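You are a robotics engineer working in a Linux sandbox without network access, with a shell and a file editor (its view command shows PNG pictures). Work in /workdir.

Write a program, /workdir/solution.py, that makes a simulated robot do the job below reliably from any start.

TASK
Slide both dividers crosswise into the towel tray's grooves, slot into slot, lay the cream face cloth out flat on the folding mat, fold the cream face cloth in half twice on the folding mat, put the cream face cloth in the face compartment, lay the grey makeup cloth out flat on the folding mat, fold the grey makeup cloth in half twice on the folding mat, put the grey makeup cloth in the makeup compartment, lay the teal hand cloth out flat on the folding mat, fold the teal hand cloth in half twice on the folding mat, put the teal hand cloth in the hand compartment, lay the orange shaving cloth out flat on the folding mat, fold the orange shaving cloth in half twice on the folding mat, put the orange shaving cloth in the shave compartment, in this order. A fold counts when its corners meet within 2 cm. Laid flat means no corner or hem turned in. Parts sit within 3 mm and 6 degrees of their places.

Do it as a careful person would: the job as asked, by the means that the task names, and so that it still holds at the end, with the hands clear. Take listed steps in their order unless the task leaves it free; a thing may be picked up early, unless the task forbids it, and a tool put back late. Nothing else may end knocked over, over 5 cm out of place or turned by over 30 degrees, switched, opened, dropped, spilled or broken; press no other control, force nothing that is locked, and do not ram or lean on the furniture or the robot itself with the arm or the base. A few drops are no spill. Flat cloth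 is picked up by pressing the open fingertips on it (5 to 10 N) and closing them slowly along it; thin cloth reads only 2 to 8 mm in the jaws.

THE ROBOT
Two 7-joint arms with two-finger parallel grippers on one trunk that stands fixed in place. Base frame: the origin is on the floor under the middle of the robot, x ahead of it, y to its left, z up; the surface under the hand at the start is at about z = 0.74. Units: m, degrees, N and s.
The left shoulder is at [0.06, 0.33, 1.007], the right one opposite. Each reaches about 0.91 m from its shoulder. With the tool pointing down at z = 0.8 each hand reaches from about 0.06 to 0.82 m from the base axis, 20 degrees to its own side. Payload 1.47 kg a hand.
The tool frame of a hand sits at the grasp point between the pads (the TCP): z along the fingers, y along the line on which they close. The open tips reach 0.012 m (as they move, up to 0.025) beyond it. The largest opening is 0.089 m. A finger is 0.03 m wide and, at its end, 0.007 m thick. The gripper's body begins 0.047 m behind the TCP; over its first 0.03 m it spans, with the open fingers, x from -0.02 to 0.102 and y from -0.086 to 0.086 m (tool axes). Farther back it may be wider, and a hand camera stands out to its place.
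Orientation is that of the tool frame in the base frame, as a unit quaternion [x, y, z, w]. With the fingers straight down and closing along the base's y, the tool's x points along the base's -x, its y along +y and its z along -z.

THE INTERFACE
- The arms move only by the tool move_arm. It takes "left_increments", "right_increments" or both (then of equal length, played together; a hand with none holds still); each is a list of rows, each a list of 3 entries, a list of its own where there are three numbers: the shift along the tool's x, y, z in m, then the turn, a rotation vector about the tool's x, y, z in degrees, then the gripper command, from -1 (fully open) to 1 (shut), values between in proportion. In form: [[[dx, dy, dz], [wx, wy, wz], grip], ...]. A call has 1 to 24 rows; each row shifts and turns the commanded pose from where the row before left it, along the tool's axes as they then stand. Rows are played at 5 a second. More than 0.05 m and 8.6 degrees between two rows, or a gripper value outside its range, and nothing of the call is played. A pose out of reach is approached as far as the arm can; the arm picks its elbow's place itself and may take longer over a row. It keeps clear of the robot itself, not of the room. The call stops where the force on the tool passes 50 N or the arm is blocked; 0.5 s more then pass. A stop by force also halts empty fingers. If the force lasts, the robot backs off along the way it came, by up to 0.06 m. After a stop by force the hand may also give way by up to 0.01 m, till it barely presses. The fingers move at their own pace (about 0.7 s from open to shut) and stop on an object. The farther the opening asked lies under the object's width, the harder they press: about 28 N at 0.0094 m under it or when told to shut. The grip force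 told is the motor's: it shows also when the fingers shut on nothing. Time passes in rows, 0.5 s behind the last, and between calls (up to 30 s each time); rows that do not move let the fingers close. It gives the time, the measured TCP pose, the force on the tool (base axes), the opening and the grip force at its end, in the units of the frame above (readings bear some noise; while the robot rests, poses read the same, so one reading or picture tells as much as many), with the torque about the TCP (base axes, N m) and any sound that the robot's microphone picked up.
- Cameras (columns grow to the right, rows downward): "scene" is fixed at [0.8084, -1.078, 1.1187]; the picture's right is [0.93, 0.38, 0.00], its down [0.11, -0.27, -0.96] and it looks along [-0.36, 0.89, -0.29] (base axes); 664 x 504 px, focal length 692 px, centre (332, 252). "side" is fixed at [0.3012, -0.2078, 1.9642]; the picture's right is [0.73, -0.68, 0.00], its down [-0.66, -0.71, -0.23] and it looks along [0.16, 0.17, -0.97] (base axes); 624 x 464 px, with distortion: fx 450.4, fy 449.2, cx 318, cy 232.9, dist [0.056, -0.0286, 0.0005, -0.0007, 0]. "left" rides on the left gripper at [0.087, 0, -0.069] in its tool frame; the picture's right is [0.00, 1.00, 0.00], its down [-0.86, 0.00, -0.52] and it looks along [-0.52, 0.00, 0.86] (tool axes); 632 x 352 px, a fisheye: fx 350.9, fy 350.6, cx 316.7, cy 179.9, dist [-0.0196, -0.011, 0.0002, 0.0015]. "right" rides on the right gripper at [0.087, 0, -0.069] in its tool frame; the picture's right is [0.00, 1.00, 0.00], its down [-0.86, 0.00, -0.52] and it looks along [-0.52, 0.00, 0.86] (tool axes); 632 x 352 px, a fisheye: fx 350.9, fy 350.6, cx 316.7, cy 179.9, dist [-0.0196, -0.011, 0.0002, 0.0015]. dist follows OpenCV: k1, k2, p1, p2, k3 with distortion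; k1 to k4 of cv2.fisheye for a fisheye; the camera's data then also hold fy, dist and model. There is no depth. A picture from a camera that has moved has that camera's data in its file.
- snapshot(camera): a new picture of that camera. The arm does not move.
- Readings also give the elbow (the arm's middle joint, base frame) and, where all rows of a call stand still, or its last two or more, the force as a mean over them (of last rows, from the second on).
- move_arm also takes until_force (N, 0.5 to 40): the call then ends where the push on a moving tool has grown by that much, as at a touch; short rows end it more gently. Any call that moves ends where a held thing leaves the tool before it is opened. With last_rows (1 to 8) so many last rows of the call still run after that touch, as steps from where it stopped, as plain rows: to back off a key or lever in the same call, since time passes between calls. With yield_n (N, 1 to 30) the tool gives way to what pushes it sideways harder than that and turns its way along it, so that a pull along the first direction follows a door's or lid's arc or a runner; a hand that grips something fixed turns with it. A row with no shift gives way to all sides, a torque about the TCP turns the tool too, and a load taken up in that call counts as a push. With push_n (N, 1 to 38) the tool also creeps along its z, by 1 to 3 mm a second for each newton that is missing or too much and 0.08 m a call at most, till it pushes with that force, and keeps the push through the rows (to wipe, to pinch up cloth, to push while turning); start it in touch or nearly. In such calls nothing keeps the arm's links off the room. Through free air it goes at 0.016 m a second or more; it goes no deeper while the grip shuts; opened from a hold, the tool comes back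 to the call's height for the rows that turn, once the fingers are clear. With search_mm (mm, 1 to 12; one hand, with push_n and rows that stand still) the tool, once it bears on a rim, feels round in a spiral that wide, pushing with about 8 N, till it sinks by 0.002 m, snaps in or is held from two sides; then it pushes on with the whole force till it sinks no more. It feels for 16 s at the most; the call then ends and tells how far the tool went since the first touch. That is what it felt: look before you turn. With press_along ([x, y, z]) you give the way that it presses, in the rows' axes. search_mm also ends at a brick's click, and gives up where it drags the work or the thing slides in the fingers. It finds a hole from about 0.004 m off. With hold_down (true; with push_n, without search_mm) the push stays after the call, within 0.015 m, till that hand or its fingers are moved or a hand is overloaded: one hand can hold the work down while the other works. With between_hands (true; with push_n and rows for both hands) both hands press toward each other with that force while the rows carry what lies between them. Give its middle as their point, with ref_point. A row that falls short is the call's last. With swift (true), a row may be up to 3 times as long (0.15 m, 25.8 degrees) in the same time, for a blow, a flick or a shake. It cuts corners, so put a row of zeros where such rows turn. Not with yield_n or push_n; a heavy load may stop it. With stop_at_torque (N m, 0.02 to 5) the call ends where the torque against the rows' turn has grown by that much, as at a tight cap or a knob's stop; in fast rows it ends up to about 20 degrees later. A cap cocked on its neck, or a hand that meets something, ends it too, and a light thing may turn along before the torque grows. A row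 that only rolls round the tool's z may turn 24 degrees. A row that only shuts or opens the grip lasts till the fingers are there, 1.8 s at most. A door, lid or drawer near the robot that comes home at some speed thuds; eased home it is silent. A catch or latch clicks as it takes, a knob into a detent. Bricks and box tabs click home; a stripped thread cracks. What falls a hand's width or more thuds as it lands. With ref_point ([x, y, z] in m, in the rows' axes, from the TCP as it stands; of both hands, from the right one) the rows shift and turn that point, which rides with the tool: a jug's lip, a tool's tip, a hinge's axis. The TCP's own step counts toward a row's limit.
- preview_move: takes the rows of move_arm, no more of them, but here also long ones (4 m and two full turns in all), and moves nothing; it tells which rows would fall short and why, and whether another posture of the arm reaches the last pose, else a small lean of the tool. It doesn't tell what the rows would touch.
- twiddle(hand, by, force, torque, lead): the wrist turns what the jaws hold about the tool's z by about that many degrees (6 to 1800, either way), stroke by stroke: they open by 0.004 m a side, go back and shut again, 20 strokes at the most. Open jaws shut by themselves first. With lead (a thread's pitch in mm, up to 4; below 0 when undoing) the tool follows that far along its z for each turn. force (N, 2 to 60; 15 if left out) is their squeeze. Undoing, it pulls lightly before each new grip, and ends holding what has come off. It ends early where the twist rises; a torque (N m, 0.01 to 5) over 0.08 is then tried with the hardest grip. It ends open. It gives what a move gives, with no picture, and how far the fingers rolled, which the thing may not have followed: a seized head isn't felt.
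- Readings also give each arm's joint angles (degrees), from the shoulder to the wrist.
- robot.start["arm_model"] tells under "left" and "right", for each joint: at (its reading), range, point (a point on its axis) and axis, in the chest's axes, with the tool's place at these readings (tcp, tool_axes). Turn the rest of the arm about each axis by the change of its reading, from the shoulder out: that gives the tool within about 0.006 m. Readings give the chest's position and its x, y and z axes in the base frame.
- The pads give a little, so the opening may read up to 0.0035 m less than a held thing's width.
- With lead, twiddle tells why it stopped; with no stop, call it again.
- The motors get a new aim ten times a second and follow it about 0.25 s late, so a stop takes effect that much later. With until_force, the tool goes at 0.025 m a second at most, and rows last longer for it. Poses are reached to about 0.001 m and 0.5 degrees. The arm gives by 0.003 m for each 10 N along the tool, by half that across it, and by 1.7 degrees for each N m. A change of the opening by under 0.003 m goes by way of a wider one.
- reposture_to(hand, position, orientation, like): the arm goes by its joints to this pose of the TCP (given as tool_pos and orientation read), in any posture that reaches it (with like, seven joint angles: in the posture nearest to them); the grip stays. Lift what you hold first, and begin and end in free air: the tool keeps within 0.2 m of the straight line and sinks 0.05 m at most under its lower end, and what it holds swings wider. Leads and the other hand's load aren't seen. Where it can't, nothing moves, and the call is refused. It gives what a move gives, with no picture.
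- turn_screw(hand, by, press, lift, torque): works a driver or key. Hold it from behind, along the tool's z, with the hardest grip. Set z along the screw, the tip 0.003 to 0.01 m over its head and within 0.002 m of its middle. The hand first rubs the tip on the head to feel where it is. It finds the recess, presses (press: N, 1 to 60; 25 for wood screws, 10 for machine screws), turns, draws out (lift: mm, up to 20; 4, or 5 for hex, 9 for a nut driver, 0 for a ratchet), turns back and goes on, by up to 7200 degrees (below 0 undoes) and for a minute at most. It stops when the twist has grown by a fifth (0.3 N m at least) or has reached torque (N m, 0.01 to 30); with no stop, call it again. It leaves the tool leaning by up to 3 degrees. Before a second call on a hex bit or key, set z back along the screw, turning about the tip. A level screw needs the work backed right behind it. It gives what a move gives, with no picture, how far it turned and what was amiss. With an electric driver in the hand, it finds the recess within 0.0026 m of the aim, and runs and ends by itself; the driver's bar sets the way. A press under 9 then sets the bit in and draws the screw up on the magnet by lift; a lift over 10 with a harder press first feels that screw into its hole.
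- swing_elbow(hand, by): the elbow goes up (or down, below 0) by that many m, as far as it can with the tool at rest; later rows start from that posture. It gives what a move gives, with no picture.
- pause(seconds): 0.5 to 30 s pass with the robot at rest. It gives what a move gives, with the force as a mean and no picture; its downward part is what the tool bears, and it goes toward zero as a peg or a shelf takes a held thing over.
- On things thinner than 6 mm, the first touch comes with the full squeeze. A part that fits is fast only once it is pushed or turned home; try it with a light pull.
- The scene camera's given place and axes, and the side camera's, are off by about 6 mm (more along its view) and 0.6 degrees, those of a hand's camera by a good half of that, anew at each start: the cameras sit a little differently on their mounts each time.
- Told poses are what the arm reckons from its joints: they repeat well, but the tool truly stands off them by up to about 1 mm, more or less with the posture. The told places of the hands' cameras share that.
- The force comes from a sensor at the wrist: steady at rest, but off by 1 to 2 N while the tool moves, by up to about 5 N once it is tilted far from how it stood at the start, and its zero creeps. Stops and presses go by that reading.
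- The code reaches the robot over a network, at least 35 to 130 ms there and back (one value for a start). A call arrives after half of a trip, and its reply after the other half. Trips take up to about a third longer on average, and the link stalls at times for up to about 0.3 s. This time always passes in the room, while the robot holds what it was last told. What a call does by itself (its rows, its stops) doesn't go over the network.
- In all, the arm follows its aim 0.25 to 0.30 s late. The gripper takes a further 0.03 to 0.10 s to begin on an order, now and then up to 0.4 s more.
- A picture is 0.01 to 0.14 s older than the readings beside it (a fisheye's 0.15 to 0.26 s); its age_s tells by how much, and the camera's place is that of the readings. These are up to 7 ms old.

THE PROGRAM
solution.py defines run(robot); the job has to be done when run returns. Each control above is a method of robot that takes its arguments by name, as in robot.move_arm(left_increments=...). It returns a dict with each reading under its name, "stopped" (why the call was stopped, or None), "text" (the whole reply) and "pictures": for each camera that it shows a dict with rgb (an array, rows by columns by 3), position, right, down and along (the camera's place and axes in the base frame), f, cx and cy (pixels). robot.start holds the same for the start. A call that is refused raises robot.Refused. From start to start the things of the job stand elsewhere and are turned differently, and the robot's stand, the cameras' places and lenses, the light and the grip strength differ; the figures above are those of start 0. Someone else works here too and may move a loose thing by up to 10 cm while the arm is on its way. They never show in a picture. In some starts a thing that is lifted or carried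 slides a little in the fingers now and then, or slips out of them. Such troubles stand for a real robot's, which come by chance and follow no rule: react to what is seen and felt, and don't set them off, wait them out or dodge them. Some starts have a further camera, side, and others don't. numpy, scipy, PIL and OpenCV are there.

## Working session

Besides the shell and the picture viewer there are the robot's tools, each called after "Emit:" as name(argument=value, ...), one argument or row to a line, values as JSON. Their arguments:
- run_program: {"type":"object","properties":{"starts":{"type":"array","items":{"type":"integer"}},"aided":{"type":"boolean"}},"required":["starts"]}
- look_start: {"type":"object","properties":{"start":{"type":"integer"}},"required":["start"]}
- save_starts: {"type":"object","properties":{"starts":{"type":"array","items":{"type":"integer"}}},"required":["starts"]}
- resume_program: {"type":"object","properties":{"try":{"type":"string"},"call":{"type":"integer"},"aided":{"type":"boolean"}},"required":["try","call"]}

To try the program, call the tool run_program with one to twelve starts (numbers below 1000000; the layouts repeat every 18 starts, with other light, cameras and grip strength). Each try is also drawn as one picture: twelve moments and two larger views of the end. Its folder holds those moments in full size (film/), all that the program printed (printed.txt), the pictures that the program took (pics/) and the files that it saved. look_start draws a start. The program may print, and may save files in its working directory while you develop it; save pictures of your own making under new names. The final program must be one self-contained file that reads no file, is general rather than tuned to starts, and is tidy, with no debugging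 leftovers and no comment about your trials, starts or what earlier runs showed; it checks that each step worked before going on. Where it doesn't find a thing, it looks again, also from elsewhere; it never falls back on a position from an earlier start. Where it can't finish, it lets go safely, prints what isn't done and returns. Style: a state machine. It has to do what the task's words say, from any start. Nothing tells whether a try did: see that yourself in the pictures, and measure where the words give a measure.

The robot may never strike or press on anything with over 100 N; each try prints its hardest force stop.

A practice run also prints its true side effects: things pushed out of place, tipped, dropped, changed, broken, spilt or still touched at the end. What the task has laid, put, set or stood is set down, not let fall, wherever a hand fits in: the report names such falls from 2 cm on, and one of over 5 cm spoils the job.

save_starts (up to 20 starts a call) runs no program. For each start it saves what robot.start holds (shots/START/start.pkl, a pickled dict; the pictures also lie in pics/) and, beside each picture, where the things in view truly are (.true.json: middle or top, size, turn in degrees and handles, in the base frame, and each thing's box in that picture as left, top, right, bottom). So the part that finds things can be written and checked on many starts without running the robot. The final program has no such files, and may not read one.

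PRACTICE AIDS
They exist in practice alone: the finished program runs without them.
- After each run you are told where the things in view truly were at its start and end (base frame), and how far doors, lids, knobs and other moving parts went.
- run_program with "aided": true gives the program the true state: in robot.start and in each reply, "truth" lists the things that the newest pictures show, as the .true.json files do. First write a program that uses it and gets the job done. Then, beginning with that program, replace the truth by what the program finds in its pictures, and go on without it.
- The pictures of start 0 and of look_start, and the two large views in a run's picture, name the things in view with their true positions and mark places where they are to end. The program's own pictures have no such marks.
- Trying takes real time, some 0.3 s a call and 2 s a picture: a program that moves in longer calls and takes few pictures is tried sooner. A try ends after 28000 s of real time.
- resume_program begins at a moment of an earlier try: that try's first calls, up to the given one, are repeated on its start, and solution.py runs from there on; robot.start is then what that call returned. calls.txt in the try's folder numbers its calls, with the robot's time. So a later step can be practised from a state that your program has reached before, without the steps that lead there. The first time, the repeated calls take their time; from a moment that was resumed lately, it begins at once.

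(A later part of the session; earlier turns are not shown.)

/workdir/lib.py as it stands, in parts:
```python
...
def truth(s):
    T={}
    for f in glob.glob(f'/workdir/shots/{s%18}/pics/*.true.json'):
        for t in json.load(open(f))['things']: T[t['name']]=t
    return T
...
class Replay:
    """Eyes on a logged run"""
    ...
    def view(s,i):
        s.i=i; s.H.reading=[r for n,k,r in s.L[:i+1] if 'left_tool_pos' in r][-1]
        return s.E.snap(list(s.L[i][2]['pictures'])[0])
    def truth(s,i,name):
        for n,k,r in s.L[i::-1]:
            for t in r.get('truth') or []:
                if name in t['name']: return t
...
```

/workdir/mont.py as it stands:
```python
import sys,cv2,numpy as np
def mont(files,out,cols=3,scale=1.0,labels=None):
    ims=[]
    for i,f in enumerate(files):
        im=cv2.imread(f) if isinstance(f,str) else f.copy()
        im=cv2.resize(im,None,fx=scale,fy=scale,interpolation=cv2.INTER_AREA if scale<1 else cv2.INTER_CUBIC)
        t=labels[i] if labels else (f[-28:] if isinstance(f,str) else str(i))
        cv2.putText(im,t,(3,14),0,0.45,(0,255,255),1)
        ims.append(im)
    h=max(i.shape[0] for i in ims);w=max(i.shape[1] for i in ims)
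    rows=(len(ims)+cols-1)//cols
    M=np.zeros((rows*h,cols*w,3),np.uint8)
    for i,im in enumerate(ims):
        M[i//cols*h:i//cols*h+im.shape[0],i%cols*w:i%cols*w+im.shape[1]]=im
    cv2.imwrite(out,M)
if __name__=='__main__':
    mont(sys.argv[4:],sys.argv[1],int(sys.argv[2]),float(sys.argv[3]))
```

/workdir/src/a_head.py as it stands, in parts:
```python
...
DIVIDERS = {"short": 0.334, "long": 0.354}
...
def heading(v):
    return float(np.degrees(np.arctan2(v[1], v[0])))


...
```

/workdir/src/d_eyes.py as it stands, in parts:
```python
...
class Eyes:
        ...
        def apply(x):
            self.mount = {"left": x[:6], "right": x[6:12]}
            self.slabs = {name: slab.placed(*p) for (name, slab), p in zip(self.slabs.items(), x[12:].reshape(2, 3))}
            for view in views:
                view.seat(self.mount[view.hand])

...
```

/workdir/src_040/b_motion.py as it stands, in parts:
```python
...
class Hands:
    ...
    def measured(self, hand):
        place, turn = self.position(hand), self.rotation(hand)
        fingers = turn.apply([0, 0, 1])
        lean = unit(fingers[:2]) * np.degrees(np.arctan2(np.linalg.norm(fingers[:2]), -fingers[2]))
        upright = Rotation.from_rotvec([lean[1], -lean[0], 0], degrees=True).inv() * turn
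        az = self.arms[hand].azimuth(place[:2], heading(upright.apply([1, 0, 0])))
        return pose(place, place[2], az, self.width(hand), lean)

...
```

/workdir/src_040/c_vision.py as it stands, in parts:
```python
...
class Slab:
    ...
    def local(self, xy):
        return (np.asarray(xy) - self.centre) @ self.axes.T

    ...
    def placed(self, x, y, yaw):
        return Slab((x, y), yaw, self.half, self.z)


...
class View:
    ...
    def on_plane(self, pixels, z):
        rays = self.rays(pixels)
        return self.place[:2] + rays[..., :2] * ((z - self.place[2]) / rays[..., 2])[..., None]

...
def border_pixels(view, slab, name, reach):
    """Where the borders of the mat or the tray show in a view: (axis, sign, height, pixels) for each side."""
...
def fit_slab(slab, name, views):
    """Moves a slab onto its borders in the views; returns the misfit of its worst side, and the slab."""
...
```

```bash
cd /workdir && cat src/c_vision.py src/d_eyes.py src/e_outline.py
```

```text
# ---------------------------------------------------------------- cameras

class Slab:
    """A level rectangle: its centre, its yaw in degrees, its half sizes and the height of its top."""

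    def __init__(self, centre, yaw, half, z):
        self.centre, self.yaw, self.half, self.z = np.array(centre, float), float(yaw), np.array(half, float), z
        self.axes = np.array([direction(yaw), direction(yaw + 90)])

    def at(self, *local):
        return self.centre + np.squeeze(local) @ self.axes

    def local(self, xy):
        return (np.asarray(xy) - self.centre) @ self.axes.T

    def outside(self, xy):
        """How far points lie outside; negative inside."""
        return (np.abs(self.local(xy)) - self.half).max(-1)

    def midline(self, share):
        """Points along a share of the line through the centre in the yaw's direction."""
        return self.centre + np.outer(np.linspace(-share, share, 9) * self.half[0], self.axes[0])

    def placed(self, x, y, yaw):
        return Slab((x, y), yaw, self.half, self.z)


class Grid:
    """A level raster: rows run along the yaw's direction and columns to its left."""

    def __init__(self, centre, half, z, cell=0.001, yaw=0.0):
        self.frame, self.cell = Slab(centre, yaw, np.broadcast_to(half, 2), z), cell
        shape = np.round(2 * self.frame.half / cell).astype(int) + 1
        self.xy = self.frame.at(np.stack(np.indices(shape), -1) * cell - self.frame.half)
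        self.points = np.dstack([self.xy, np.full(shape, z)])

    def disc(self, diameter):
        return cv2.getStructuringElement(cv2.MORPH_ELLIPSE, (int(diameter / self.cell) | 1,) * 2)

    def blob(self, mask, thinnest):
        """The largest part of a mask, without holes and without streaks thinner than the given width."""
        parts, count = ndimage.label(cv2.morphologyEx(mask.astype(np.uint8), cv2.MORPH_OPEN, self.disc(thinnest)))
        if count == 0:
            return np.zeros_like(mask)
        core = parts == 1 + np.argmax(np.bincount(parts.ravel())[1:])
        return ndimage.binary_fill_holes(mask & (cv2.dilate(core.astype(np.uint8), self.disc(thinnest)) > 0))

    def snug(self, mask, rgb):
        """The mask with its border moved to where the colour is halfway between those of its two sides."""
        def blur(image):
            return cv2.GaussianBlur(image, (0, 0), 0.004 / self.cell).reshape(image.shape)

        seen, rgb = np.isfinite(rgb[..., 0]), np.nan_to_num(rgb)
        sides = [cv2.erode((side & seen).astype(np.float32), self.disc(0.009))[..., None] for side in (mask, ~mask)]
        inner, outer = (blur(rgb * side) / (blur(side) + 1e-9) for side in sides)
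        border = (sum(sides) == 0) & (np.minimum(*map(blur, sides)) > 0.001)
        return np.where(border[..., 0] & seen, ((rgb - 0.45 * inner - 0.55 * outer) * (inner - outer)).sum(-1) > 0, mask)

    def area(self, mask):
        return mask.sum() * self.cell ** 2

    def outline(self, mask):
        """The border of a mask's largest part: points 1 mm apart, counter-clockwise."""
        contours = cv2.findContours(mask.astype(np.uint8), cv2.RETR_EXTERNAL, cv2.CHAIN_APPROX_NONE)[0]
        columns, rows = max(contours, key=cv2.contourArea)[:, 0].T
        points = ndimage.gaussian_filter1d(self.xy[rows, columns], 1.5, axis=0, mode="wrap")
        if cv2.contourArea(points.astype(np.float32), True) < 0:
            points = points[::-1]
        points = np.vstack([points, points[:1]])
        way = np.r_[0, np.cumsum(np.linalg.norm(np.diff(points, axis=0), axis=1))]
        return np.column_stack([np.interp(np.arange(0, way[-1], 0.001), way, c) for c in points.T])


class View:
    """A picture of a hand camera, with the table's colour and a correction of the camera's seat on its mount."""

    def __init__(self, picture, white, mount):
        self.picture = picture
        self.focal = np.array([picture["f"], picture["fy"]])
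        self.centre = np.array([picture["cx"], picture["cy"]])
        self.told = Rotation.from_matrix(np.column_stack([picture[k] for k in ("right", "down", "along")]))
        self.seat(mount)
        self.rgb = ((picture["rgb"] + 4.0) / (white + 4.0)).astype(np.float32)
        self.glare = 250 / (white.max() + 4.0)
        overexposed = (picture["rgb"].max(2) >= 250) & (self.rgb.min(2) > 0.7 * self.glare)
        self.rgb[overexposed] = self.rgb[overexposed].max(1, keepdims=True)

    def seat(self, mount):
        self.place = self.picture["position"] + self.told.apply(mount[:3])
        self.axes = (self.told * Rotation.from_rotvec(mount[3:])).as_matrix()

    def hide(self, points):
        """Blanks what lies behind the convex body of these points."""
        if ((points - self.place) @ self.axes[:, 2]).max() > 0:
            mask = np.zeros(self.rgb.shape[:2], np.uint8)
            cv2.fillConvexPoly(mask, cv2.convexHull(self.pixels(points).round().astype(np.int32)), 1)
            self.rgb[mask > 0] = np.nan

    def bend(self, angle):
        return angle * np.polyval(np.r_[self.picture["dist"][::-1], 1], angle ** 2)

    def pixels(self, points):
        local = (np.asarray(points) - self.place) @ self.axes
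        radius = np.hypot(local[..., 0], local[..., 1]) + 1e-12
        angle = np.minimum(np.arctan2(radius, local[..., 2]), 1.4)
        return local[..., :2] * (self.bend(angle) / radius)[..., None] * self.focal + self.centre

    def rays(self, pixels):
        flat = (np.asarray(pixels) - self.centre) / self.focal
        bent = np.linalg.norm(flat, axis=-1) + 1e-12
        angle = bent
        for _ in range(8):
            angle = angle + bent - self.bend(angle)
        return np.concatenate([flat * (np.sin(angle) / bent)[..., None], np.cos(angle)[..., None]], -1) @ self.axes.T

    def on_plane(self, pixels, z):
        rays = self.rays(pixels)
        return self.place[:2] + rays[..., :2] * ((z - self.place[2]) / rays[..., 2])[..., None]

    def sample(self, points):
        """Colours relative to the table's at an array (rows, columns, 3) of points; NaN where unseen."""
        where = self.pixels(points).astype(np.float32)
        return cv2.remap(self.rgb, where[..., 0], where[..., 1], cv2.INTER_LINEAR, borderValue=(np.nan,) * 3)


def composite(views, grid):
    """The grid's colours, each from the nearest camera that sees it."""
    samples = np.array([view.sample(grid.points) for view in views])
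    far = np.array([np.linalg.norm(grid.xy - view.place[:2], axis=-1) for view in views]) + 9 * np.isnan(samples[..., 0])
    return np.take_along_axis(samples, far.argmin(0)[None, ..., None], 0)[0]


def tones(rgb):
    """Log brightness, red over green, and yellow over blue less the yellowing of shadows."""
    r, g, b = np.moveaxis(np.log(rgb), -1, 0)
    brightness = (r + g + b) / 3
    return np.stack([brightness, r - g, (r + g) / 2 - b + 0.1 * brightness], -1)


def shows(rgb, *names):
    """Where the colours are nearest to one of the named surfaces."""
    misfit = (((tones(rgb)[..., None, :] - np.float32(list(TONES.values()))) * np.float32([0.05, 1.5, 1])) ** 2).sum(-1)
    return np.isin(misfit.argmin(-1), [list(TONES).index(name) for name in names]) & np.isfinite(rgb[..., 0])


def peak(values):
    """The index of each row's maximum, between whole numbers."""
    index = np.nan_to_num(values[:, 1:-1], nan=-np.inf).argmax(1) + 1
    a, b, c = (values[np.arange(len(values)), index + k] for k in (-1, 0, 1))
    return index + np.clip(np.nan_to_num(0.5 * (a - c) / (a - 2 * b + c - 1e-12)), -1, 1)


def border_pixels(view, slab, name, reach):
    """Where the borders of the mat or the tray show in a view: (axis, sign, height, pixels) for each side."""
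    sides, across = [], np.arange(-reach - 0.005, reach + 0.005, 0.0005)
    for axis, sign in ((0, 1), (0, -1), (1, 1), (1, -1)):
        z = TABLE_Z if sign * slab.local(view.place[:2])[axis] > slab.half[axis] else slab.z
        out = sign * slab.axes[axis]
        feet = slab.centre + out * slab.half[axis] + np.outer(
            np.linspace(-0.92, 0.92, 30) * slab.half[1 - axis], slab.axes[1 - axis])
        rgb = np.mean([view.sample(lifted(feet[:, None] + across[:, None] * out + shift * left_of(out), z))
                       for shift in (-0.003, -0.001, 0.001, 0.003)], 0)
        contrast = rgb @ ((-1, 0, 1) if name == "tray" else (0, 0, 1))
        index = 10 + peak(ndimage.gaussian_filter1d(contrast, 1.5, axis=1, order=1)[:, 10:-10])
        rows, whole = np.arange(len(feet)), index.round().astype(int)
        inner, outer = (rows, whole - 7), (rows, whole + 7)
        good = shows(rgb[inner], *SURFACES[name]) & (contrast[outer] > contrast[inner] + 0.12)
        good &= shows(rgb[outer], "table", "cream") | (shows(rgb[outer], "mat") & (name != "mat"))
        points = feet + np.outer(across[0] + 0.0005 * index, out)
        sides.append((axis, sign, z, view.pixels(lifted(points[good], z))))
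    return sides


def border_misfit(view, slab, sides):
    return np.concatenate([sign * slab.local(view.on_plane(pixels, z))[:, axis] - slab.half[axis]
                           for axis, sign, z, pixels in sides])


def fit_slab(slab, name, views):
    """Moves a slab onto its borders in the views; returns the misfit of its worst side, and the slab."""
    for reach in (0.02, 0.008):
        borders = [(view, border_pixels(view, slab, name, reach)) for view in views]
        side_of = np.concatenate([np.full(len(side[3]), k) for _, sides in borders for k, side in enumerate(sides)])
        seen = np.flatnonzero(np.bincount(side_of, minlength=4) >= 4)
        if len(seen) < 3:
            return np.inf, slab
        fit = optimize.least_squares(
            lambda x: np.concatenate([border_misfit(view, slab.placed(*x), sides) for view, sides in borders]),
            np.r_[slab.centre, slab.yaw], loss="soft_l1", f_scale=0.001, x_scale=[0.001, 0.001, 0.2], ftol=1e-4)
        slab = slab.placed(*fit.x)
    return max(np.median(np.abs(fit.fun[side_of == k])) for k in seen), slab


def likeliest(grid, evidence, half):
    """The centre and yaw of the rectangle that covers the most evidence."""
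    stencil, best = Grid((0, 0), 0.3, 0, grid.cell), []
    for yaw in range(-90, 90, 3):
        inside = Slab((0, 0), yaw, half, 0).outside(stencil.xy) < 0
        score = cv2.filter2D(evidence.astype(np.float32), -1, (inside / inside.sum()).astype(np.float32),
                             borderType=cv2.BORDER_CONSTANT)
        best.append((score.max(), yaw, grid.xy.reshape(-1, 2)[score.argmax()]))
    _, yaw, centre = max(best)
    return centre, yaw


def gripper_parts(width):
    """Convex bodies, in the tool frame, around the pads, the knuckles and, last, the rest of the hand."""
    def body(*sections):
        return np.array([(x, y, z) for xs, ys, z in sections for x in xs for y in ys])

    tip, half = tip_reach(width) + 0.002, width / 2
    waist = ((-0.017, 0.017), (half - 0.002, half + 0.017), tip - 0.042)
    pad = body(((-0.013, 0.013), (half - 0.002, half + 0.009), tip), waist)
    knuckle = body(waist, ((-0.020, 0.020), (half - 0.008, half + 0.025), tip - 0.055))
    palm = body(*[((-0.05, 0.11), (-0.08, 0.08), z) for z in (-0.04, -0.35)])
    return pad, pad * [1, -1, 1], knuckle, knuckle * [1, -1, 1], palm


def table_grid(z):
    return Grid((0.55, 0.0), (0.5, 0.95), z, 0.005)


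class Eyes:
    """Takes pictures with the hand cameras and keeps the places of the mat and the tray up to date."""

    def __init__(self, robot, hands):
        self.robot, self.hands = robot, hands
        self.white, self.mount = {}, {hand: np.zeros(6) for hand in HANDS}
        self.slabs, self.table = {}, None

    def snap(self, hand):
        picture = self.robot.snapshot(camera=hand)["pictures"][hand]
        if hand not in self.white:
            colours = picture["rgb"].reshape(-1, 3)
            self.white[hand] = np.median(colours[colours.min(1) >= np.percentile(colours.min(1), 80)], 0)
        view = View(picture, self.white[hand], self.mount[hand])
        view.hand = hand
        for owner in HANDS:
            for part in gripper_parts(self.hands.width(owner))[:-1 if owner == hand else None]:
                view.hide(self.hands.rotation(owner).apply(part) + self.hands.reading[owner + "_tool_pos"])
        return view

    def look(self, *cameras, **poses):
        """Brings the hands to the poses and returns a view for each of the cameras."""
        self.hands.travel(**poses)
        return [self.snap(hand) for hand in cameras]

    def update(self, name, views, afresh=False):
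        """Measures the mat or the tray, near its last place or else anywhere; tells whether it was found."""
        fits = [] if afresh else [fit_slab(self.slabs[name], name, views)]
        if afresh or fits[0][0] > 0.003:
            half, z = SLABS[name]
            grid = table_grid(z)
            rgb = composite(views, grid)
            centre, yaw = likeliest(grid, shows(rgb, *SURFACES[name]) - 0.5 * shows(rgb, "table", "divider"), half)
            fits += [fit_slab(Slab(centre, wrap(yaw + turn, 180), half, z), name, views) for turn in (0, 90)]
        misfit, slab = min(fits, key=lambda fit: fit[0])
        found = misfit < (0.007 if self.mount["right"].any() else 0.016)
        if found:
            self.slabs[name] = slab
        return found

    def calibrate(self, views):
        """Finds how the cameras sit on the hands, so that all views agree on the mat and the tray."""
        def apply(x):
            self.mount = {"left": x[:6], "right": x[6:12]}
            self.slabs = {name: slab.placed(*p) for (name, slab), p in zip(self.slabs.items(), x[12:].reshape(2, 3))}
            for view in views:
                view.seat(self.mount[view.hand])

        def misfit(x):
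            apply(x)
            return np.concatenate([border_misfit(view, self.slabs[name], sides) for view, name, sides in borders]
                                  + [x[:12] * np.tile(np.repeat([0.3, 0.17], 3), 2)])

        x = np.concatenate([self.mount[hand] for hand in HANDS] + [np.r_[s.centre, s.yaw] for s in self.slabs.values()])
        for reach in (0.012, 0.004):
            borders = [(view, name, border_pixels(view, slab, name, reach))
                       for view in views for name, slab in self.slabs.items()]
            x = optimize.least_squares(misfit, x, loss="soft_l1", f_scale=0.0005, ftol=1e-4,
                                       x_scale=np.r_[np.full(12, 0.001), [0.001, 0.001, 0.2] * 2]).x
            apply(x)

    def mark_table(self):
        """Marks the work area round the mat; it begins where the mat or the tray does, whichever is nearer."""
        mat, tray = self.slabs["mat"], self.slabs["tray"]
        ahead = direction(wrap(mat.yaw, 90))
        near = min(s.centre @ ahead - np.abs(s.axes @ ahead) @ s.half for s in (mat, tray)) - 0.002
        self.table = Slab(mat.centre + ahead * (near + 0.3 - mat.centre @ ahead), heading(ahead), (0.3, 0.7), TABLE_Z)

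    def spot_dividers(self, views):
        """The rough centre and yaw of the dividers that stand outside the tray."""
        grid = table_grid(0.772)
        rgb = composite(views, grid)
        free = (self.slabs["tray"].outside(grid.xy) > 0.005) & (self.table.outside(grid.xy) < 0)
        return likeliest(grid, shows(rgb, "divider", "tray", "cream") & (tones(rgb)[..., 0] < -0.8) & free, (0.17, 0.03))

    def silhouette(self, colour, views, grid):
        """Where every view that sees the spot shows the cloth of this colour, and where no view sees.

        Overexposed, the cream cloth looks like the table, so glare on the mat or in the tray counts as cream.
        In the tray the lower layers lie in shadow, so brightness counts for little there."""
        evening = 0.8 if self.slabs["tray"].outside(grid.frame.centre) < 0 else 0
        may_glare = (colour == "cream") & (np.min([slab.outside(grid.xy) for slab in self.slabs.values()], 0) < -0.004)
        mask = unseen = True
        for view in views:
            rgb = cv2.GaussianBlur(view.sample(grid.points), (3, 3), 0)
            glare = may_glare & shows(rgb, "table") & (rgb.max(-1) > 0.93 * view.glare)
            evened = rgb / rgb.mean(-1, keepdims=True) ** evening
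            mask &= grid.snug(shows(rgb, colour) | glare, evened) | np.isnan(rgb[..., 0])
            unseen &= np.isnan(rgb[..., 0])
        unseen |= self.table.outside(grid.xy) > 0
        return grid.blob(mask & ~unseen, 0.013), unseen

    def cloth(self, colour, views, centre, half=0.3, z=MAT_Z + 0.002):
        """The outline of a cloth near a place, or None."""
        grid = Grid(centre, half, z, half / 240)
        mask, unseen = self.silhouette(colour, views, grid)
        if grid.area(mask) < 0.004:
            return None
        cut = grid.xy[unseen & (cv2.dilate(mask.astype(np.uint8), grid.disc(0.006)) > 0)]
        return Outline(grid.outline(mask), grid.area(mask), grid.xy[mask].mean(0), cut)


def top_hem(view, corner, along, outward, z, first):
    """A point and the direction of the innermost straight step down in brightness that runs toward a corner, or None."""
    way, across = np.arange(first, first + 0.036, 0.001), np.arange(-0.036, 0.014, 0.0005)
    slopes = np.linspace(-0.3, 0.3, 25)
    offsets = across + slopes[:, None, None] * (way - way.mean())[:, None]
    points = corner + way[:, None, None] * along + offsets[..., None] * outward
    rgb = view.sample(lifted(points.reshape(-1, len(across), 2), z)).reshape(*offsets.shape, 3)
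    light = np.log(rgb @ np.median(np.nan_to_num(rgb[:, :, 0], nan=1), (0, 1)) ** 3).mean(1)
    fine, coarse = (ndimage.gaussian_filter1d(light, width, order=1) for width in (1.5, 6))
    steps = np.nan_to_num(np.minimum(coarse - fine, -fine))
    found = np.flatnonzero((steps.max(0) > 0.018) & (steps.max(0) == ndimage.maximum_filter1d(steps.max(0), 9)))
    if not len(found):
        return None
    return corner + way.mean() * along + across[found[0]] * outward, along + slopes[steps[:, found[0]].argmax()] * outward


def top_corner(view, corner, ways, z):
    """The corner of a folded cloth's top layer, near that of its outline, from which the hems run two ways; or None."""
    for first in (0.02, 0.005):
        hems = [top_hem(view, corner, along, -inward, z, first) for along, inward in (ways, ways[::-1])]
        if None in hems:
            return None
        corner = meeting(*hems[0], *hems[1])
    return corner


def top_edges(view, centre):
    """The long straight streaks near a place that, seen from above, have the colour of a standing divider."""
    grid = Grid(centre, 0.25, DIVIDER_Z)
    rgb = cv2.GaussianBlur(view.sample(grid.points), (3, 3), 0)
    brightness, red, yellow = np.moveaxis(np.nan_to_num(tones(rgb)), -1, 0)
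    ridge = cv2.morphologyEx(red - 0.45 * yellow, cv2.MORPH_TOPHAT, grid.disc(0.017))
    points, edges = grid.xy[(ridge > 0.09) & (brightness < -0.6) & (red > 0.13) & (red < 0.42)], []
    for _ in range(7):
        if len(points) < 300:
            break
        offsets = np.round((points[::3] - centre) @ direction(np.arange(0, 180, 0.5)) / 0.002).astype(int) + 200
        votes = ndimage.uniform_filter1d(np.array([np.bincount(o, minlength=401) for o in offsets.T], float), 3)
        angle, offset = np.unravel_index(votes.argmax(), votes.shape)
        across = np.abs((points - centre) @ direction(angle / 2) - (offset - 200) * 0.002)
        line, points = points[across < 0.005], points[across > 0.015]
        middle, along = line.mean(0), np.linalg.eigh(np.cov(line.T))[1][:, 1]
        way = np.sort((line - middle) @ along)
        streak = max(np.split(way, np.flatnonzero(np.diff(way) > 0.025) + 1), key=np.ptp)
        if len(np.unique(streak // 0.002)) > 70:
            edges.append(Slab(middle + along * streak[[0, -1]].mean(), heading(along), (np.ptp(streak) / 2, 0), DIVIDER_Z))
    return edges


def read_labels(view, tray):
    """Which quarter of the tray bears which word, as signs along the tray's axes."""
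    def pattern(ink):
        strokes = (np.diff(1 * (ink > 0.5)) > 0).sum(1)
        rows, columns = np.nonzero((ink > 0.5) & (ndimage.median_filter(strokes, 5) >= 0.3 * strokes.max())[:, None])
        if len(rows) < 20:
            raise Trouble("the tray's labels can't be read")
        crop = cv2.resize(ink[rows.min():rows.max() + 1, columns.min():columns.max() + 1], (96, 16),
                          interpolation=cv2.INTER_AREA)
        crop = cv2.GaussianBlur(crop, (0, 0), 1.5)
        return unit((crop - crop.mean()).ravel()), np.log((np.ptp(columns) + 1) / (np.ptp(rows) + 1))

    words = [pattern(cv2.putText(np.zeros((120, 500), np.uint8), word.upper(), (20, 80), cv2.FONT_HERSHEY_TRIPLEX,
                                 2, 1, 3).astype(np.float32)) for word in COMPARTMENTS.values()]
    quarters, inks = [np.array(q) for q in ((1, 1), (1, -1), (-1, 1), (-1, -1))], []
    for quarter in quarters:
        red = view.sample(Grid(tray.at(quarter * (tray.half / 2 - 0.002)), 0.07, FLOOR_Z, yaw=tray.yaw).points)[..., 0]
        red = np.nan_to_num(red, nan=np.nanmedian(red))[::-1, ::-1].copy()
        ink = 1 - red / cv2.morphologyEx(red, cv2.MORPH_CLOSE, np.ones((11, 11)))
        inks.append(np.clip(ink / np.percentile(ink, 99), 0, 1))
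    best = None
    for turn in range(4):
        scores = np.array([[seen @ word - 0.5 * abs(shape - word_shape) for word, word_shape in words]
                           for seen, shape in (pattern(np.rot90(ink, turn)) for ink in inks)])
        order = optimize.linear_sum_assignment(-scores.T)[1]
        total = scores[order, range(4)].sum()
        if best is None or total > best[0]:
            best = total, order
    return {word: quarters[i] for word, i in zip(COMPARTMENTS.values(), best[1])}


class Corner:
    """A pointed place of an outline: its tip, the directions of its two legs, and how much it looks like a hem's corner."""

    def __init__(self, points, index):
        def leg(sign):
            run = points[(index + sign * np.arange(4, 120)) % len(points)]
            way = unit(run[20:26].mean(0) - run[:6].mean(0))
            stray = np.abs((run - run[:26].mean(0)) @ left_of(way)) > 0.0015 + 0.08 * 0.001 * np.arange(len(run))
            return run[:26].mean(0), way, 0.001 * (4 + np.r_[stray, True].argmax())

        (a, self.back, self.back_length), (b, self.on, self.on_length) = leg(-1), leg(1)
        self.index, self.inward = index, unit(self.back + self.on)
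        self.angle = (heading(self.back) - heading(self.on)) % 360
        sharp = meeting(a, self.back, b, self.on)
        blunt = distance(sharp, points[index])
        self.tip = sharp if blunt < 0.006 else points[index]
        self.merit = (np.exp(-((self.angle - 88) / 26) ** 2) / (1 + (blunt / 0.006) ** 2)
                      * np.sqrt(min(self.back_length, 0.08) * min(self.on_length, 0.08)) / 0.08)


class Outline:
    """The outline of a cloth as seen from above; cut holds the points where it runs out of sight."""

    def __init__(self, points, area, centre, cut):
        self.points, self.area, self.centre, self.cut = points, area, centre, cut

    def bends(self, reach, least):
        """The indices where the outline, followed over so many mm each way, turns most, and by at least this angle."""
        ahead, behind = np.roll(self.points, -reach, 0) - self.points, self.points - np.roll(self.points, reach, 0)
        turn = wrap(np.degrees(np.arctan2(*ahead.T[::-1]) - np.arctan2(*behind.T[::-1])))
        return np.flatnonzero((turn > least) & (turn == ndimage.maximum_filter1d(turn, 2 * reach + 1, mode="wrap")))

    def corners(self):
        return [Corner(self.points, i) for i in self.bends(14, 32)
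                if not len(self.cut) or np.linalg.norm(self.cut - self.points[i], axis=1).min() > 0.008]

    def farthest(self, way):
        return self.points[(self.points @ way).argmax()]

    def border(self, place, way):
        """Where the line through a place leaves the outline in a direction."""
        return self.points[((self.points - place) @ way - 3 * np.abs((self.points - place) @ left_of(way))).argmax()]

    def tips(self, yaw):
        """The corners of the layers that stick out at the near left of a folded cloth, the outermost first."""
        near = self.points[np.linalg.norm(self.points - self.farthest(direction(yaw + 135)), axis=1) < 0.04]
        return [near[(near @ direction(yaw + turn)).argmax()] for turn in (135, 110, 160)]

    def steps(self, yaw):
        """The same, with every small step that a layer's corner makes in an outline seen from straight above."""
        outermost, steps = self.farthest(direction(yaw + 135)), self.points[self.bends(3, 22)]
        return [outermost, *steps[np.linalg.norm(steps - outermost, axis=1) < 0.023]]

    def stretch(self, first, last):
        return self.points[np.arange(first, first + (last - first) % len(self.points) + 1) % len(self.points)]

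    def quadrangle(self):
        """The corners, counter-clockwise, of the four lines that fit the outline best, and its farthest stray from them."""
        centre, size, yaw = cv2.minAreaRect(self.points.astype(np.float32))
        local = Slab(centre, yaw, size, 0).local(self.points)
        tips = [int((local @ signs).argmax()) for signs in ((1, 1), (-1, 1), (-1, -1), (1, -1))]
        normals, offsets, stray = [], [], 0.0
        for first, last in zip(tips, np.roll(tips, -1)):
            side = self.stretch(first, last)
            if len(side) < 40:
                return self.points[tips], np.inf
            normals.append(np.linalg.eigh(np.cov(side[8:-8].T))[1][:, 0])
            offsets.append(side[8:-8].mean(0) @ normals[-1])
            stray = max(stray, np.abs(side @ normals[-1] - offsets[-1]).max())
        corners = np.array([np.linalg.lstsq([normals[k - 1], normals[k]], [offsets[k - 1], offsets[k]])[0]
                            for k in range(4)])
        return corners, max(stray, *(np.linalg.norm(self.points - c, axis=1).min() for c in corners))
```

```bash
cd /workdir && cat > t43.py <<'E'
from lib import *
import sys
R=Replay(sys.argv[1]); print({k:(s.centre,s.yaw) for k,s in R.E.slabs.items()}, R.E.mount, R.start['chest axes'])
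np.set_printoptions(precision=4)
for i,(n,k,r) in enumerate(R.L[:int(sys.argv[2])]):
    if n=='snapshot':
        cam=k['camera']
        names=[t['name'] for t in r.get('truth') or []]
        cs=[t for t in r['truth'] if 'compartment' in t['name']]
        tr=[t for t in r['truth'] if t['name']=='towel tray']
        if len(cs)==4:
            c=np.mean([t['top'] for t in cs],0)
            v=R.view(i); m,s=fit_slab(R.E.slabs['tray'].placed(*c[:2],0),'tray',[v])
            print(i,cam,'true',c[:2],[t['top'][:2] for t in cs],'seen-true',((s.centre-c[:2])*1e3).round(1),round(s.yaw,2),round(m*1e3,2), 'az',round(R.H.measured(cam)[3]))
    elif n=='move_arm' and .003<r['right_grip_width']<.0055:
        for nm in DIVIDERS:
            t=R.truth(i,nm); o=np.array(t['centre'])-r['right_tool_pos']
            if np.linalg.norm(o)<.06: print('   ',i,nm,r['right_tool_pos'],t['centre'],t['yaw'],t['tilt'],round(heading(Rotation.from_quat(r['right_orientation']).apply([1,0,0])),2))
E
python t43.py 043_start3180 120
```

```text
{'mat': (array([0.414, 0.052]), 0.2717568628293729), 'tray': (array([ 0.481, -0.338]), 0.33735924174556287)} {'left': array([-0.   ,  0.002, -0.004,  0.006, -0.004, -0.002]), 'right': array([ 0.001, -0.002, -0.007,  0.008,  0.01 , -0.007])} [[1.0, -0.0002, 0.0], [0.0002, 1.0, 0.0], [0.0, 0.0, 1.0]]
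4 left true [ 0.4795 -0.3405] [[0.389, -0.255], [0.389, -0.426], [0.57, -0.255], [0.57, -0.426]] seen-true [1.8 1.1] -0.06 2.35 az 0
5 right true [ 0.4795 -0.3405] [[0.389, -0.255], [0.389, -0.426], [0.57, -0.255], [0.57, -0.426]] seen-true [2.  2.2] 0.42 0.58 az 0
7 left true [ 0.4795 -0.3405] [[0.389, -0.255], [0.389, -0.426], [0.57, -0.255], [0.57, -0.426]] seen-true [0. 0.] 0.0 inf az 90
8 right true [ 0.4795 -0.3405] [[0.389, -0.255], [0.389, -0.426], [0.57, -0.255], [0.57, -0.426]] seen-true [0. 0.] 0.0 inf az -90
10 left true [ 0.4795 -0.3405] [[0.389, -0.255], [0.389, -0.426], [0.57, -0.255], [0.57, -0.426]] seen-true [0. 0.] 0.0 inf az -80
11 right true [ 0.4795 -0.3405] [[0.389, -0.255], [0.389, -0.426], [0.57, -0.255], [0.57, -0.426]] seen-true [0.9 3.5] 0.49 1.3 az -90
13 right true [ 0.4795 -0.3405] [[0.389, -0.255], [0.389, -0.426], [0.57, -0.255], [0.57, -0.426]] seen-true [1.5 2.9] 0.27 0.55 az 0
15 right true [ 0.4795 -0.3405] [[0.389, -0.255], [0.389, -0.426], [0.57, -0.255], [0.57, -0.426]] seen-true [1.8 2.8] 0.31 0.67 az 90
17 right true [ 0.4795 -0.3405] [[0.389, -0.255], [0.389, -0.426], [0.57, -0.255], [0.57, -0.426]] seen-true [2.  3.1] 0.47 0.71 az 149
19 right true [ 0.4795 -0.3405] [[0.389, -0.255], [0.389, -0.426], [0.57, -0.255], [0.57, -0.426]] seen-true [0.6 3. ] 0.49 0.56 az -90
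20 left true [ 0.4795 -0.3405] [[0.389, -0.255], [0.389, -0.426], [0.57, -0.255], [0.57, -0.426]] seen-true [-2.3 -1.3] -0.14 2.49 az 90
22 right true [ 0.4795 -0.3405] [[0.389, -0.255], [0.389, -0.426], [0.57, -0.255], [0.57, -0.426]] seen-true [0. 0.] 0.0 inf az 0
    25 short [0.6956, -0.3684, 0.7925] [0.695, -0.37, 0.766] -90.0 0 -89.67
    25 long [0.6956, -0.3684, 0.7925] [0.735, -0.37, 0.766] -90.0 0 -89.67
    26 short [0.6951, -0.3694, 0.8689] [0.694, -0.371, 0.843] -90.0 0 -89.68
    27 short [0.4801, -0.3401, 0.862] [0.48, -0.34, 0.836] -89.0 5 -89.59
28 left true [ 0.4795 -0.3405] [[0.389, -0.255], [0.389, -0.426], [0.57, -0.255], [0.57, -0.426]] seen-true [-2.1 -1.2] -0.09 2.72 az 90
    29 short [0.4793, -0.339, 0.8285] [0.479, -0.339, 0.802] -89.0 4 -89.51
    30 short [0.479, -0.3426, 0.8128] [0.479, -0.344, 0.787] -89.0 0 -89.51
    31 short [0.48, -0.3424, 0.7939] [0.48, -0.344, 0.767] -89.0 0 -89.35
38 right true [ 0.4795 -0.3435] [[0.388, -0.259], [0.39, -0.43], [0.569, -0.257], [0.571, -0.428]] seen-true [-0.2  3.1] 1.13 0.54 az 0
40 right true [ 0.4795 -0.3435] [[0.388, -0.259], [0.39, -0.43], [0.569, -0.257], [0.571, -0.428]] seen-true [-0.   3.5] 1.17 0.56 az 1
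41 left true [ 0.4795 -0.3435] [[0.388, -0.259], [0.39, -0.43], [0.569, -0.257], [0.571, -0.428]] seen-true [-3.2 -2.1] 0.72 2.8 az 90
46 right true [ 0.4795 -0.3435] [[0.388, -0.259], [0.39, -0.43], [0.569, -0.257], [0.571, -0.428]] seen-true [0. 0.] 0.0 inf az 0
    49 long [0.7345, -0.3438, 0.7933] [0.735, -0.37, 0.767] -90.0 1 -89.68
    50 long [0.7334, -0.3439, 0.8688] [0.733, -0.37, 0.842] -89.0 0 -89.51
    51 long [0.4556, -0.3405, 0.8655] [0.479, -0.34, 0.837] 1.0 5 1.13
52 left true [ 0.4795 -0.3435] [[0.388, -0.259], [0.39, -0.43], [0.569, -0.257], [0.571, -0.428]] seen-true [-3.1 -2.1] 0.73 1.65 az 90
    53 long [0.4565, -0.3407, 0.8317] [0.481, -0.34, 0.805] 2.0 1 1.38
    54 short [0.4604, -0.3404, 0.8153] [0.487, -0.343, 0.768] -90.0 1 1.26
    54 long [0.4604, -0.3404, 0.8153] [0.487, -0.34, 0.791] 1.0 4 1.26
    55 short [0.4602, -0.3402, 0.8137] [0.487, -0.343, 0.768] -90.0 1 1.26
    55 long [0.4602, -0.3402, 0.8137] [0.486, -0.339, 0.79] 2.0 4 1.26
    56 long [0.4602, -0.3399, 0.87] [0.486, -0.339, 0.846] 2.0 4 1.26
    57 long [0.4606, -0.3397, 0.8698] [0.487, -0.339, 0.846] 2.0 4 1.38
    58 long [0.444, 0.1084, 0.8335] [0.444, 0.082, 0.81] -89.0 4 -89.51
    59 long [0.4446, 0.1079, 0.7909] [0.445, 0.081, 0.766] -89.0 0 -89.59
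62 right true [ 0.4875 -0.343 ] [[0.396, -0.258], [0.398, -0.429], [0.577, -0.257], [0.579, -0.428]] seen-true [0.6 3.5] 0.83 0.55 az 1
63 left true [ 0.4875 -0.343 ] [[0.396, -0.258], [0.398, -0.429], [0.577, -0.257], [0.579, -0.428]] seen-true [-3.7 -3.3] 0.37 2.03 az 90
66 right true [ 0.4875 -0.343 ] [[0.396, -0.258], [0.398, -0.429], [0.577, -0.257], [0.579, -0.428]] seen-true [0. 0.] 0.0 inf az 0
    69 long [0.4424, 0.1094, 0.7926] [0.443, 0.081, 0.765] -89.0 0 -88.87
    70 long [0.4429, 0.1091, 0.8687] [0.443, 0.081, 0.842] -89.0 0 -88.87
    71 long [0.4647, -0.3408, 0.8658] [0.49, -0.341, 0.836] 1.0 5 0.91
    72 long [0.4648, -0.3408, 0.8654] [0.49, -0.34, 0.835] 1.0 5 0.91
73 left true [ 0.4875 -0.343 ] [[0.396, -0.258], [0.398, -0.429], [0.577, -0.257], [0.579, -0.428]] seen-true [-2.6 -1.6] 0.59 1.16 az 90
    74 long [0.4659, -0.3402, 0.8317] [0.492, -0.339, 0.804] 1.0 1 1.27
    75 long [0.4665, -0.3398, 0.8689] [0.492, -0.339, 0.841] 2.0 1 1.27
    76 long [0.4661, -0.3398, 0.8688] [0.491, -0.339, 0.841] 1.0 1 1.27
    77 long [0.4438, 0.1072, 0.8357] [0.444, 0.079, 0.811] -90.0 4 -89.67
    78 long [0.4438, 0.1069, 0.7921] [0.444, 0.079, 0.765] -90.0 0 -89.67
81 right true [ 0.4905 -0.343 ] [[0.399, -0.258], [0.401, -0.429], [0.58, -0.257], [0.582, -0.428]] seen-true [0.7 2.4] 0.81 0.29 az 1
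82 left true [ 0.4905 -0.343 ] [[0.399, -0.258], [0.401, -0.429], [0.58, -0.257], [0.582, -0.428]] seen-true [-2.4 -2.1] 0.36 2.16 az 90
85 right true [ 0.4905 -0.343 ] [[0.399, -0.258], [0.401, -0.429], [0.58, -0.257], [0.582, -0.428]] seen-true [0. 0.] 0.0 inf az 0
    88 long [0.4434, 0.1065, 0.7925] [0.444, 0.079, 0.766] -89.0 0 -89.6
    89 long [0.4432, 0.1066, 0.8689] [0.444, 0.078, 0.842] -89.0 0 -89.51
    90 long [0.4662, -0.3394, 0.8651] [0.491, -0.339, 0.835] 1.0 5 0.69
    91 long [0.4663, -0.3393, 0.8649] [0.491, -0.339, 0.835] 1.0 5 0.69
92 left true [ 0.4905 -0.343 ] [[0.399, -0.258], [0.401, -0.429], [0.58, -0.257], [0.582, -0.428]] seen-true [-3.3 -1. ] 0.41 2.06 az 90
    93 long [0.4663, -0.3386, 0.8319] [0.492, -0.338, 0.805] 1.0 1 0.8
    94 long [0.468, -0.3383, 0.8293] [0.494, -0.338, 0.802] 1.0 0 0.81
    95 long [0.4685, -0.3379, 0.829] [0.494, -0.338, 0.803] 1.0 0 0.69
    96 long [0.47, -0.3387, 0.8696] [0.495, -0.338, 0.844] 1.0 1 0.69
    97 long [0.4702, -0.3385, 0.8695] [0.496, -0.338, 0.844] 1.0 1 0.69
    98 long [0.4454, 0.1076, 0.8348] [0.446, 0.08, 0.811] -89.0 4 -89.51
    99 long [0.4468, 0.1075, 0.7907] [0.448, 0.08, 0.766] -89.0 1 -89.51
102 right true [ 0.492 -0.343] [[0.401, -0.258], [0.402, -0.429], [0.582, -0.257], [0.583, -0.428]] seen-true [1.3 3.3] 0.84 0.66 az 1
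103 left true [ 0.492 -0.343] [[0.401, -0.258], [0.402, -0.429], [0.582, -0.257], [0.583, -0.428]] seen-true [-1.7 -1.2] 0.42 2.81 az 90
106 right true [ 0.492 -0.343] [[0.401, -0.258], [0.402, -0.429], [0.582, -0.257], [0.583, -0.428]] seen-true [0. 0.] 0.0 inf az 0
    109 long [0.4468, 0.1066, 0.7936] [0.448, 0.08, 0.765] -88.0 0 -88.54
    110 long [0.4465, 0.1061, 0.8687] [0.447, 0.08, 0.841] -89.0 0 -88.7
    111 long [0.473, -0.3401, 0.867] [0.496, -0.34, 0.836] 1.0 5 0.57
    112 long [0.4727, -0.3401, 0.867] [0.495, -0.34, 0.836] 1.0 5 0.57
113 left true [ 0.492 -0.343] [[0.401, -0.258], [0.402, -0.429], [0.582, -0.257], [0.583, -0.428]] seen-true [-2.  -1.6] 0.51 1.42 az 90
    114 long [0.4707, -0.3413, 0.8324] [0.494, -0.341, 0.804] 2.0 1 1.26
    115 long [0.4716, -0.3402, 0.8687] [0.495, -0.34, 0.841] 1.0 1 1.03
    116 long [0.4719, -0.3402, 0.8686] [0.495, -0.34, 0.841] 1.0 1 1.03
    117 long [0.4429, 0.1082, 0.8327] [0.443, 0.081, 0.808] -89.0 5 -89.35
    118 long [0.4428, 0.1071, 0.7923] [0.443, 0.081, 0.765] -89.0 0 -89.35
```

```bash
cd /workdir && cat > t44.py <<'E'
from lib import *
import sys
R=Replay(sys.argv[1]); ims=[]
for i in map(int,sys.argv[2:]):
    r=R.L[i][2]; cs=[t for t in r['truth'] if 'compartment' in t['name']]; c=np.mean([t['top'] for t in cs],0)
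    v=R.view(i); S=R.E.slabs['tray'].placed(*c[:2],0)
    im=cv2.resize(v.picture['rgb'][...,::-1].copy(),None,fx=2,fy=2,interpolation=cv2.INTER_CUBIC)
    m,s=fit_slab(S,'tray',[v])
    for a,sg,z,px in border_pixels(v,s,'tray',.008):
        for p in px: cv2.circle(im,tuple((p*2+.5).round().astype(int).tolist()),1,(0,0,255),-1)
        print(i,a,sg,len(px),(np.median(sg*S.local(v.on_plane(px,z))[:,a]-S.half[a])*1e3).round(1))
    ims.append(im)
cv2.imwrite('v/a.png',np.vstack(ims))
E
python t44.py 043_start3180 13 15; grep -H "\. cal" runs/0[34]*/trace.txt | sed 's/array//g; s/  */ /g; s/runs.//; s/.trace.txt: . cal//' | tail -60
```

```text
13 0 1 8 0.8
13 0 -1 24 -1.6
13 1 1 16 2.6
13 1 -1 22 -3.5
15 0 1 5 0.7
15 0 -1 22 -1.7
15 1 1 25 2.3
15 1 -1 23 -3.4
034_start3125 (([-0.4, 0.3]), -0.07) (([-0.8, -0. ]), 0.01)
034_start3126 (([-1.1, 1.2]), 0.12) (([-0.2, 0.7]), 0.18)
034_start3127 (([ 0.7, -0.1]), -0.09) (([ 0.6, -0.9]), -0.01)
034_start3128 (([-0.3, -0.7]), -0.12) (([-1. , -1.6]), -0.02)
034_start3129 (([ 0.3, -1.6]), 0.0) (([ 0.7, -2.1]), 0.11)
035_start3130 (([0.9, 0.2]), -0.01) (([-9.2, 9.8]), -90.07)
035_start3130 (([0.7, 0.5]), 0.03) (([ 0.4, -0.8]), -0.01)
035_start3131 (([0.2, 1. ]), 0.07) (([0.7, 0.9]), 0.14)
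035_start3132 (([ 0.2, -1.3]), -0.06) (([-0.3, -2.1]), -0.05)
035_start3133 (([ 1.7, -0.8]), -0.17) (([-9.6, 8.9]), -90.21)
035_start3133 (([ 1.6, -0.5]), -0.16) (([ 0.1, -1.9]), -0.17)
035_start3134 (([0.8, 0.6]), 0.14) (([ 1.5, -0.2]), 0.09)
035_start3135 (([0.2, 0.3]), -0.02) (([ 0.1, -0.2]), -0.02)
036_start3130 (([0.8, 0.3]), 0.02) (([-9.3, 9.6]), -90.03)
036_start3130 (([0.8, 0.2]), 0.05) (([ 0.5, -1. ]), -0.0)
036_start3131 (([0.2, 1.1]), 0.04) (([0.7, 1. ]), 0.1)
036_start3132 (([ 0.3, -1.3]), -0.03) (([-0.2, -2.2]), -0.03)
036_start3133 (([ 1.5, -0.8]), -0.13) (([-9.3, 9. ]), -90.17)
036_start3133 (([ 1.6, -0.6]), -0.21) (([ 0., -2.]), -0.16)
036_start3134 (([0.7, 0.6]), 0.13) (([ 1.3, -0.2]), 0.14)
036_start3135 (([0.1, 0.2]), -0.06) (([ 0., -0.]), -0.03)
038_start3136 (([ 0.3, -0.1]), -0.02) (([ 0.1, -0.7]), -0.0)
038_start3137 (([-1.2, 0.1]), -0.15) (([-1.5, -0.5]), 0.03)
038_start3138 (([ 1.4, -0.2]), 0.03) (([ 1.2, -1.5]), 0.01)
038_start3139 (([-0.1, -1. ]), -0.07) (([-0.5, -1.5]), -0.03)
038_start3140 (([0.2, 1.7]), 0.1) (([1.2, 0.9]), 0.18)
038_start3141 (([-2.5, -0.1]), 0.12) (([-1.9, 0.4]), 0.12)
039_start3142 (([-1. , 0.5]), 0.27) (([0.8, 0.2]), 0.31)
039_start3143 (([-1.2, 1. ]), 0.1) (([-0.7, 0.7]), 0.11)
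039_start3144 (([ 0.8, -1.5]), -0.2) (([-9.8, 8.9]), -90.17)
039_start3144 (([ 0.9, -1.3]), -0.17) (([-0.3, -2. ]), -0.15)
039_start3145 (([1. , 0.7]), 0.13) (([ 1.6, -0.8]), 0.1)
039_start3146 (([ 0.2, -0.6]), -0.14) (([-0.7, -1.6]), -0.09)
039_start3147 (([1.2, 0.5]), 0.07) (([ 1.7, -0.5]), 0.09)
040_start3151 (([ 2.1, -1.4]), -0.21) (([ 0.5, -2.2]), -0.21)
040_start3153 (([0.1, 1.3]), -0.03) (([-0.1, 0.3]), 0.03)
040_start3158 (([-0.2, -0.7]), -0.07) (([-10. , 10.3]), -90.11)
040_start3158 (([-0.3, -0.4]), 0.03) (([-0.4, -0.9]), 0.02)
040_start3160 (([-2.1, -0.4]), -0.02) (([-12.9, -7.2]), -89.77)
040_start3160 (([-1.9, 0.4]), 0.05) (([-1.2, 0.3]), 0.11)
040_start3161 (([ 0.2, -1.4]), 0.03) (([-0.3, -2.3]), -0.05)
040_start3167 (([0.6, 1.9]), 0.04) (([1. , 0.9]), 0.03)
041_start3168 (([ 0.9, -0.5]), -0.1) (([ 0.5, -1.4]), -0.03)
041_start3169 (([0.9, 0.8]), -0.04) (([0.6, 0.5]), -0.01)
041_start3170 (([-0.8, 0.1]), -0.15) (([-1.4, -0.5]), -0.03)
041_start3171 (([0.4, 1.1]), 0.07) (([1.6, 0.7]), 0.21)
041_start3172 (([ 1.3, -0.6]), -0.04) (([ 1.1, -1.5]), -0.05)
041_start3173 (([-0.1, -1. ]), 0.03) (([-0. , -0.7]), 0.08)
043_start3174 (([0.5, 1.1]), 0.05) (([1., 0.]), 0.12)
043_start3175 (([ 0.9, -0.4]), -0.15) (([-0.2, -0.8]), -0.12)
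043_start3176 (([0.5, 0.1]), -0.03) (([ 0.6, -0.3]), 0.12)
043_start3177 (([-1.1, 0.1]), 0.03) (([-0.8, -0.2]), 0.04)
043_start3178 (([-0.4, -0.7]), 0.1) (([ 0.1, -1.5]), 0.07)
043_start3179 (([-0.1, 1.5]), 0.07) (([0.1, 0.4]), 0.04)
043_start3180 (([-1. , 2.3]), 0.27) (([1.3, 2.1]), 0.34)
043_start3181 (([0.6, 1.3]), 0.05) (([1.3, 0.7]), 0.12)
043_start3182 (([-0.3, 0.4]), -0.14) (([-0.8, 0. ]), -0.01)
043_start3183 (([ 0.3, -0.4]), -0.03) (([-0.1, -1.6]), -0.0)
043_start3184 (([ 0.4, -0.4]), -0.02) (([ 0.4, -1.2]), 0.01)
043_start3185 (([1.1, 1.2]), -0.04) (([0.6, 0. ]), -0.0)
```

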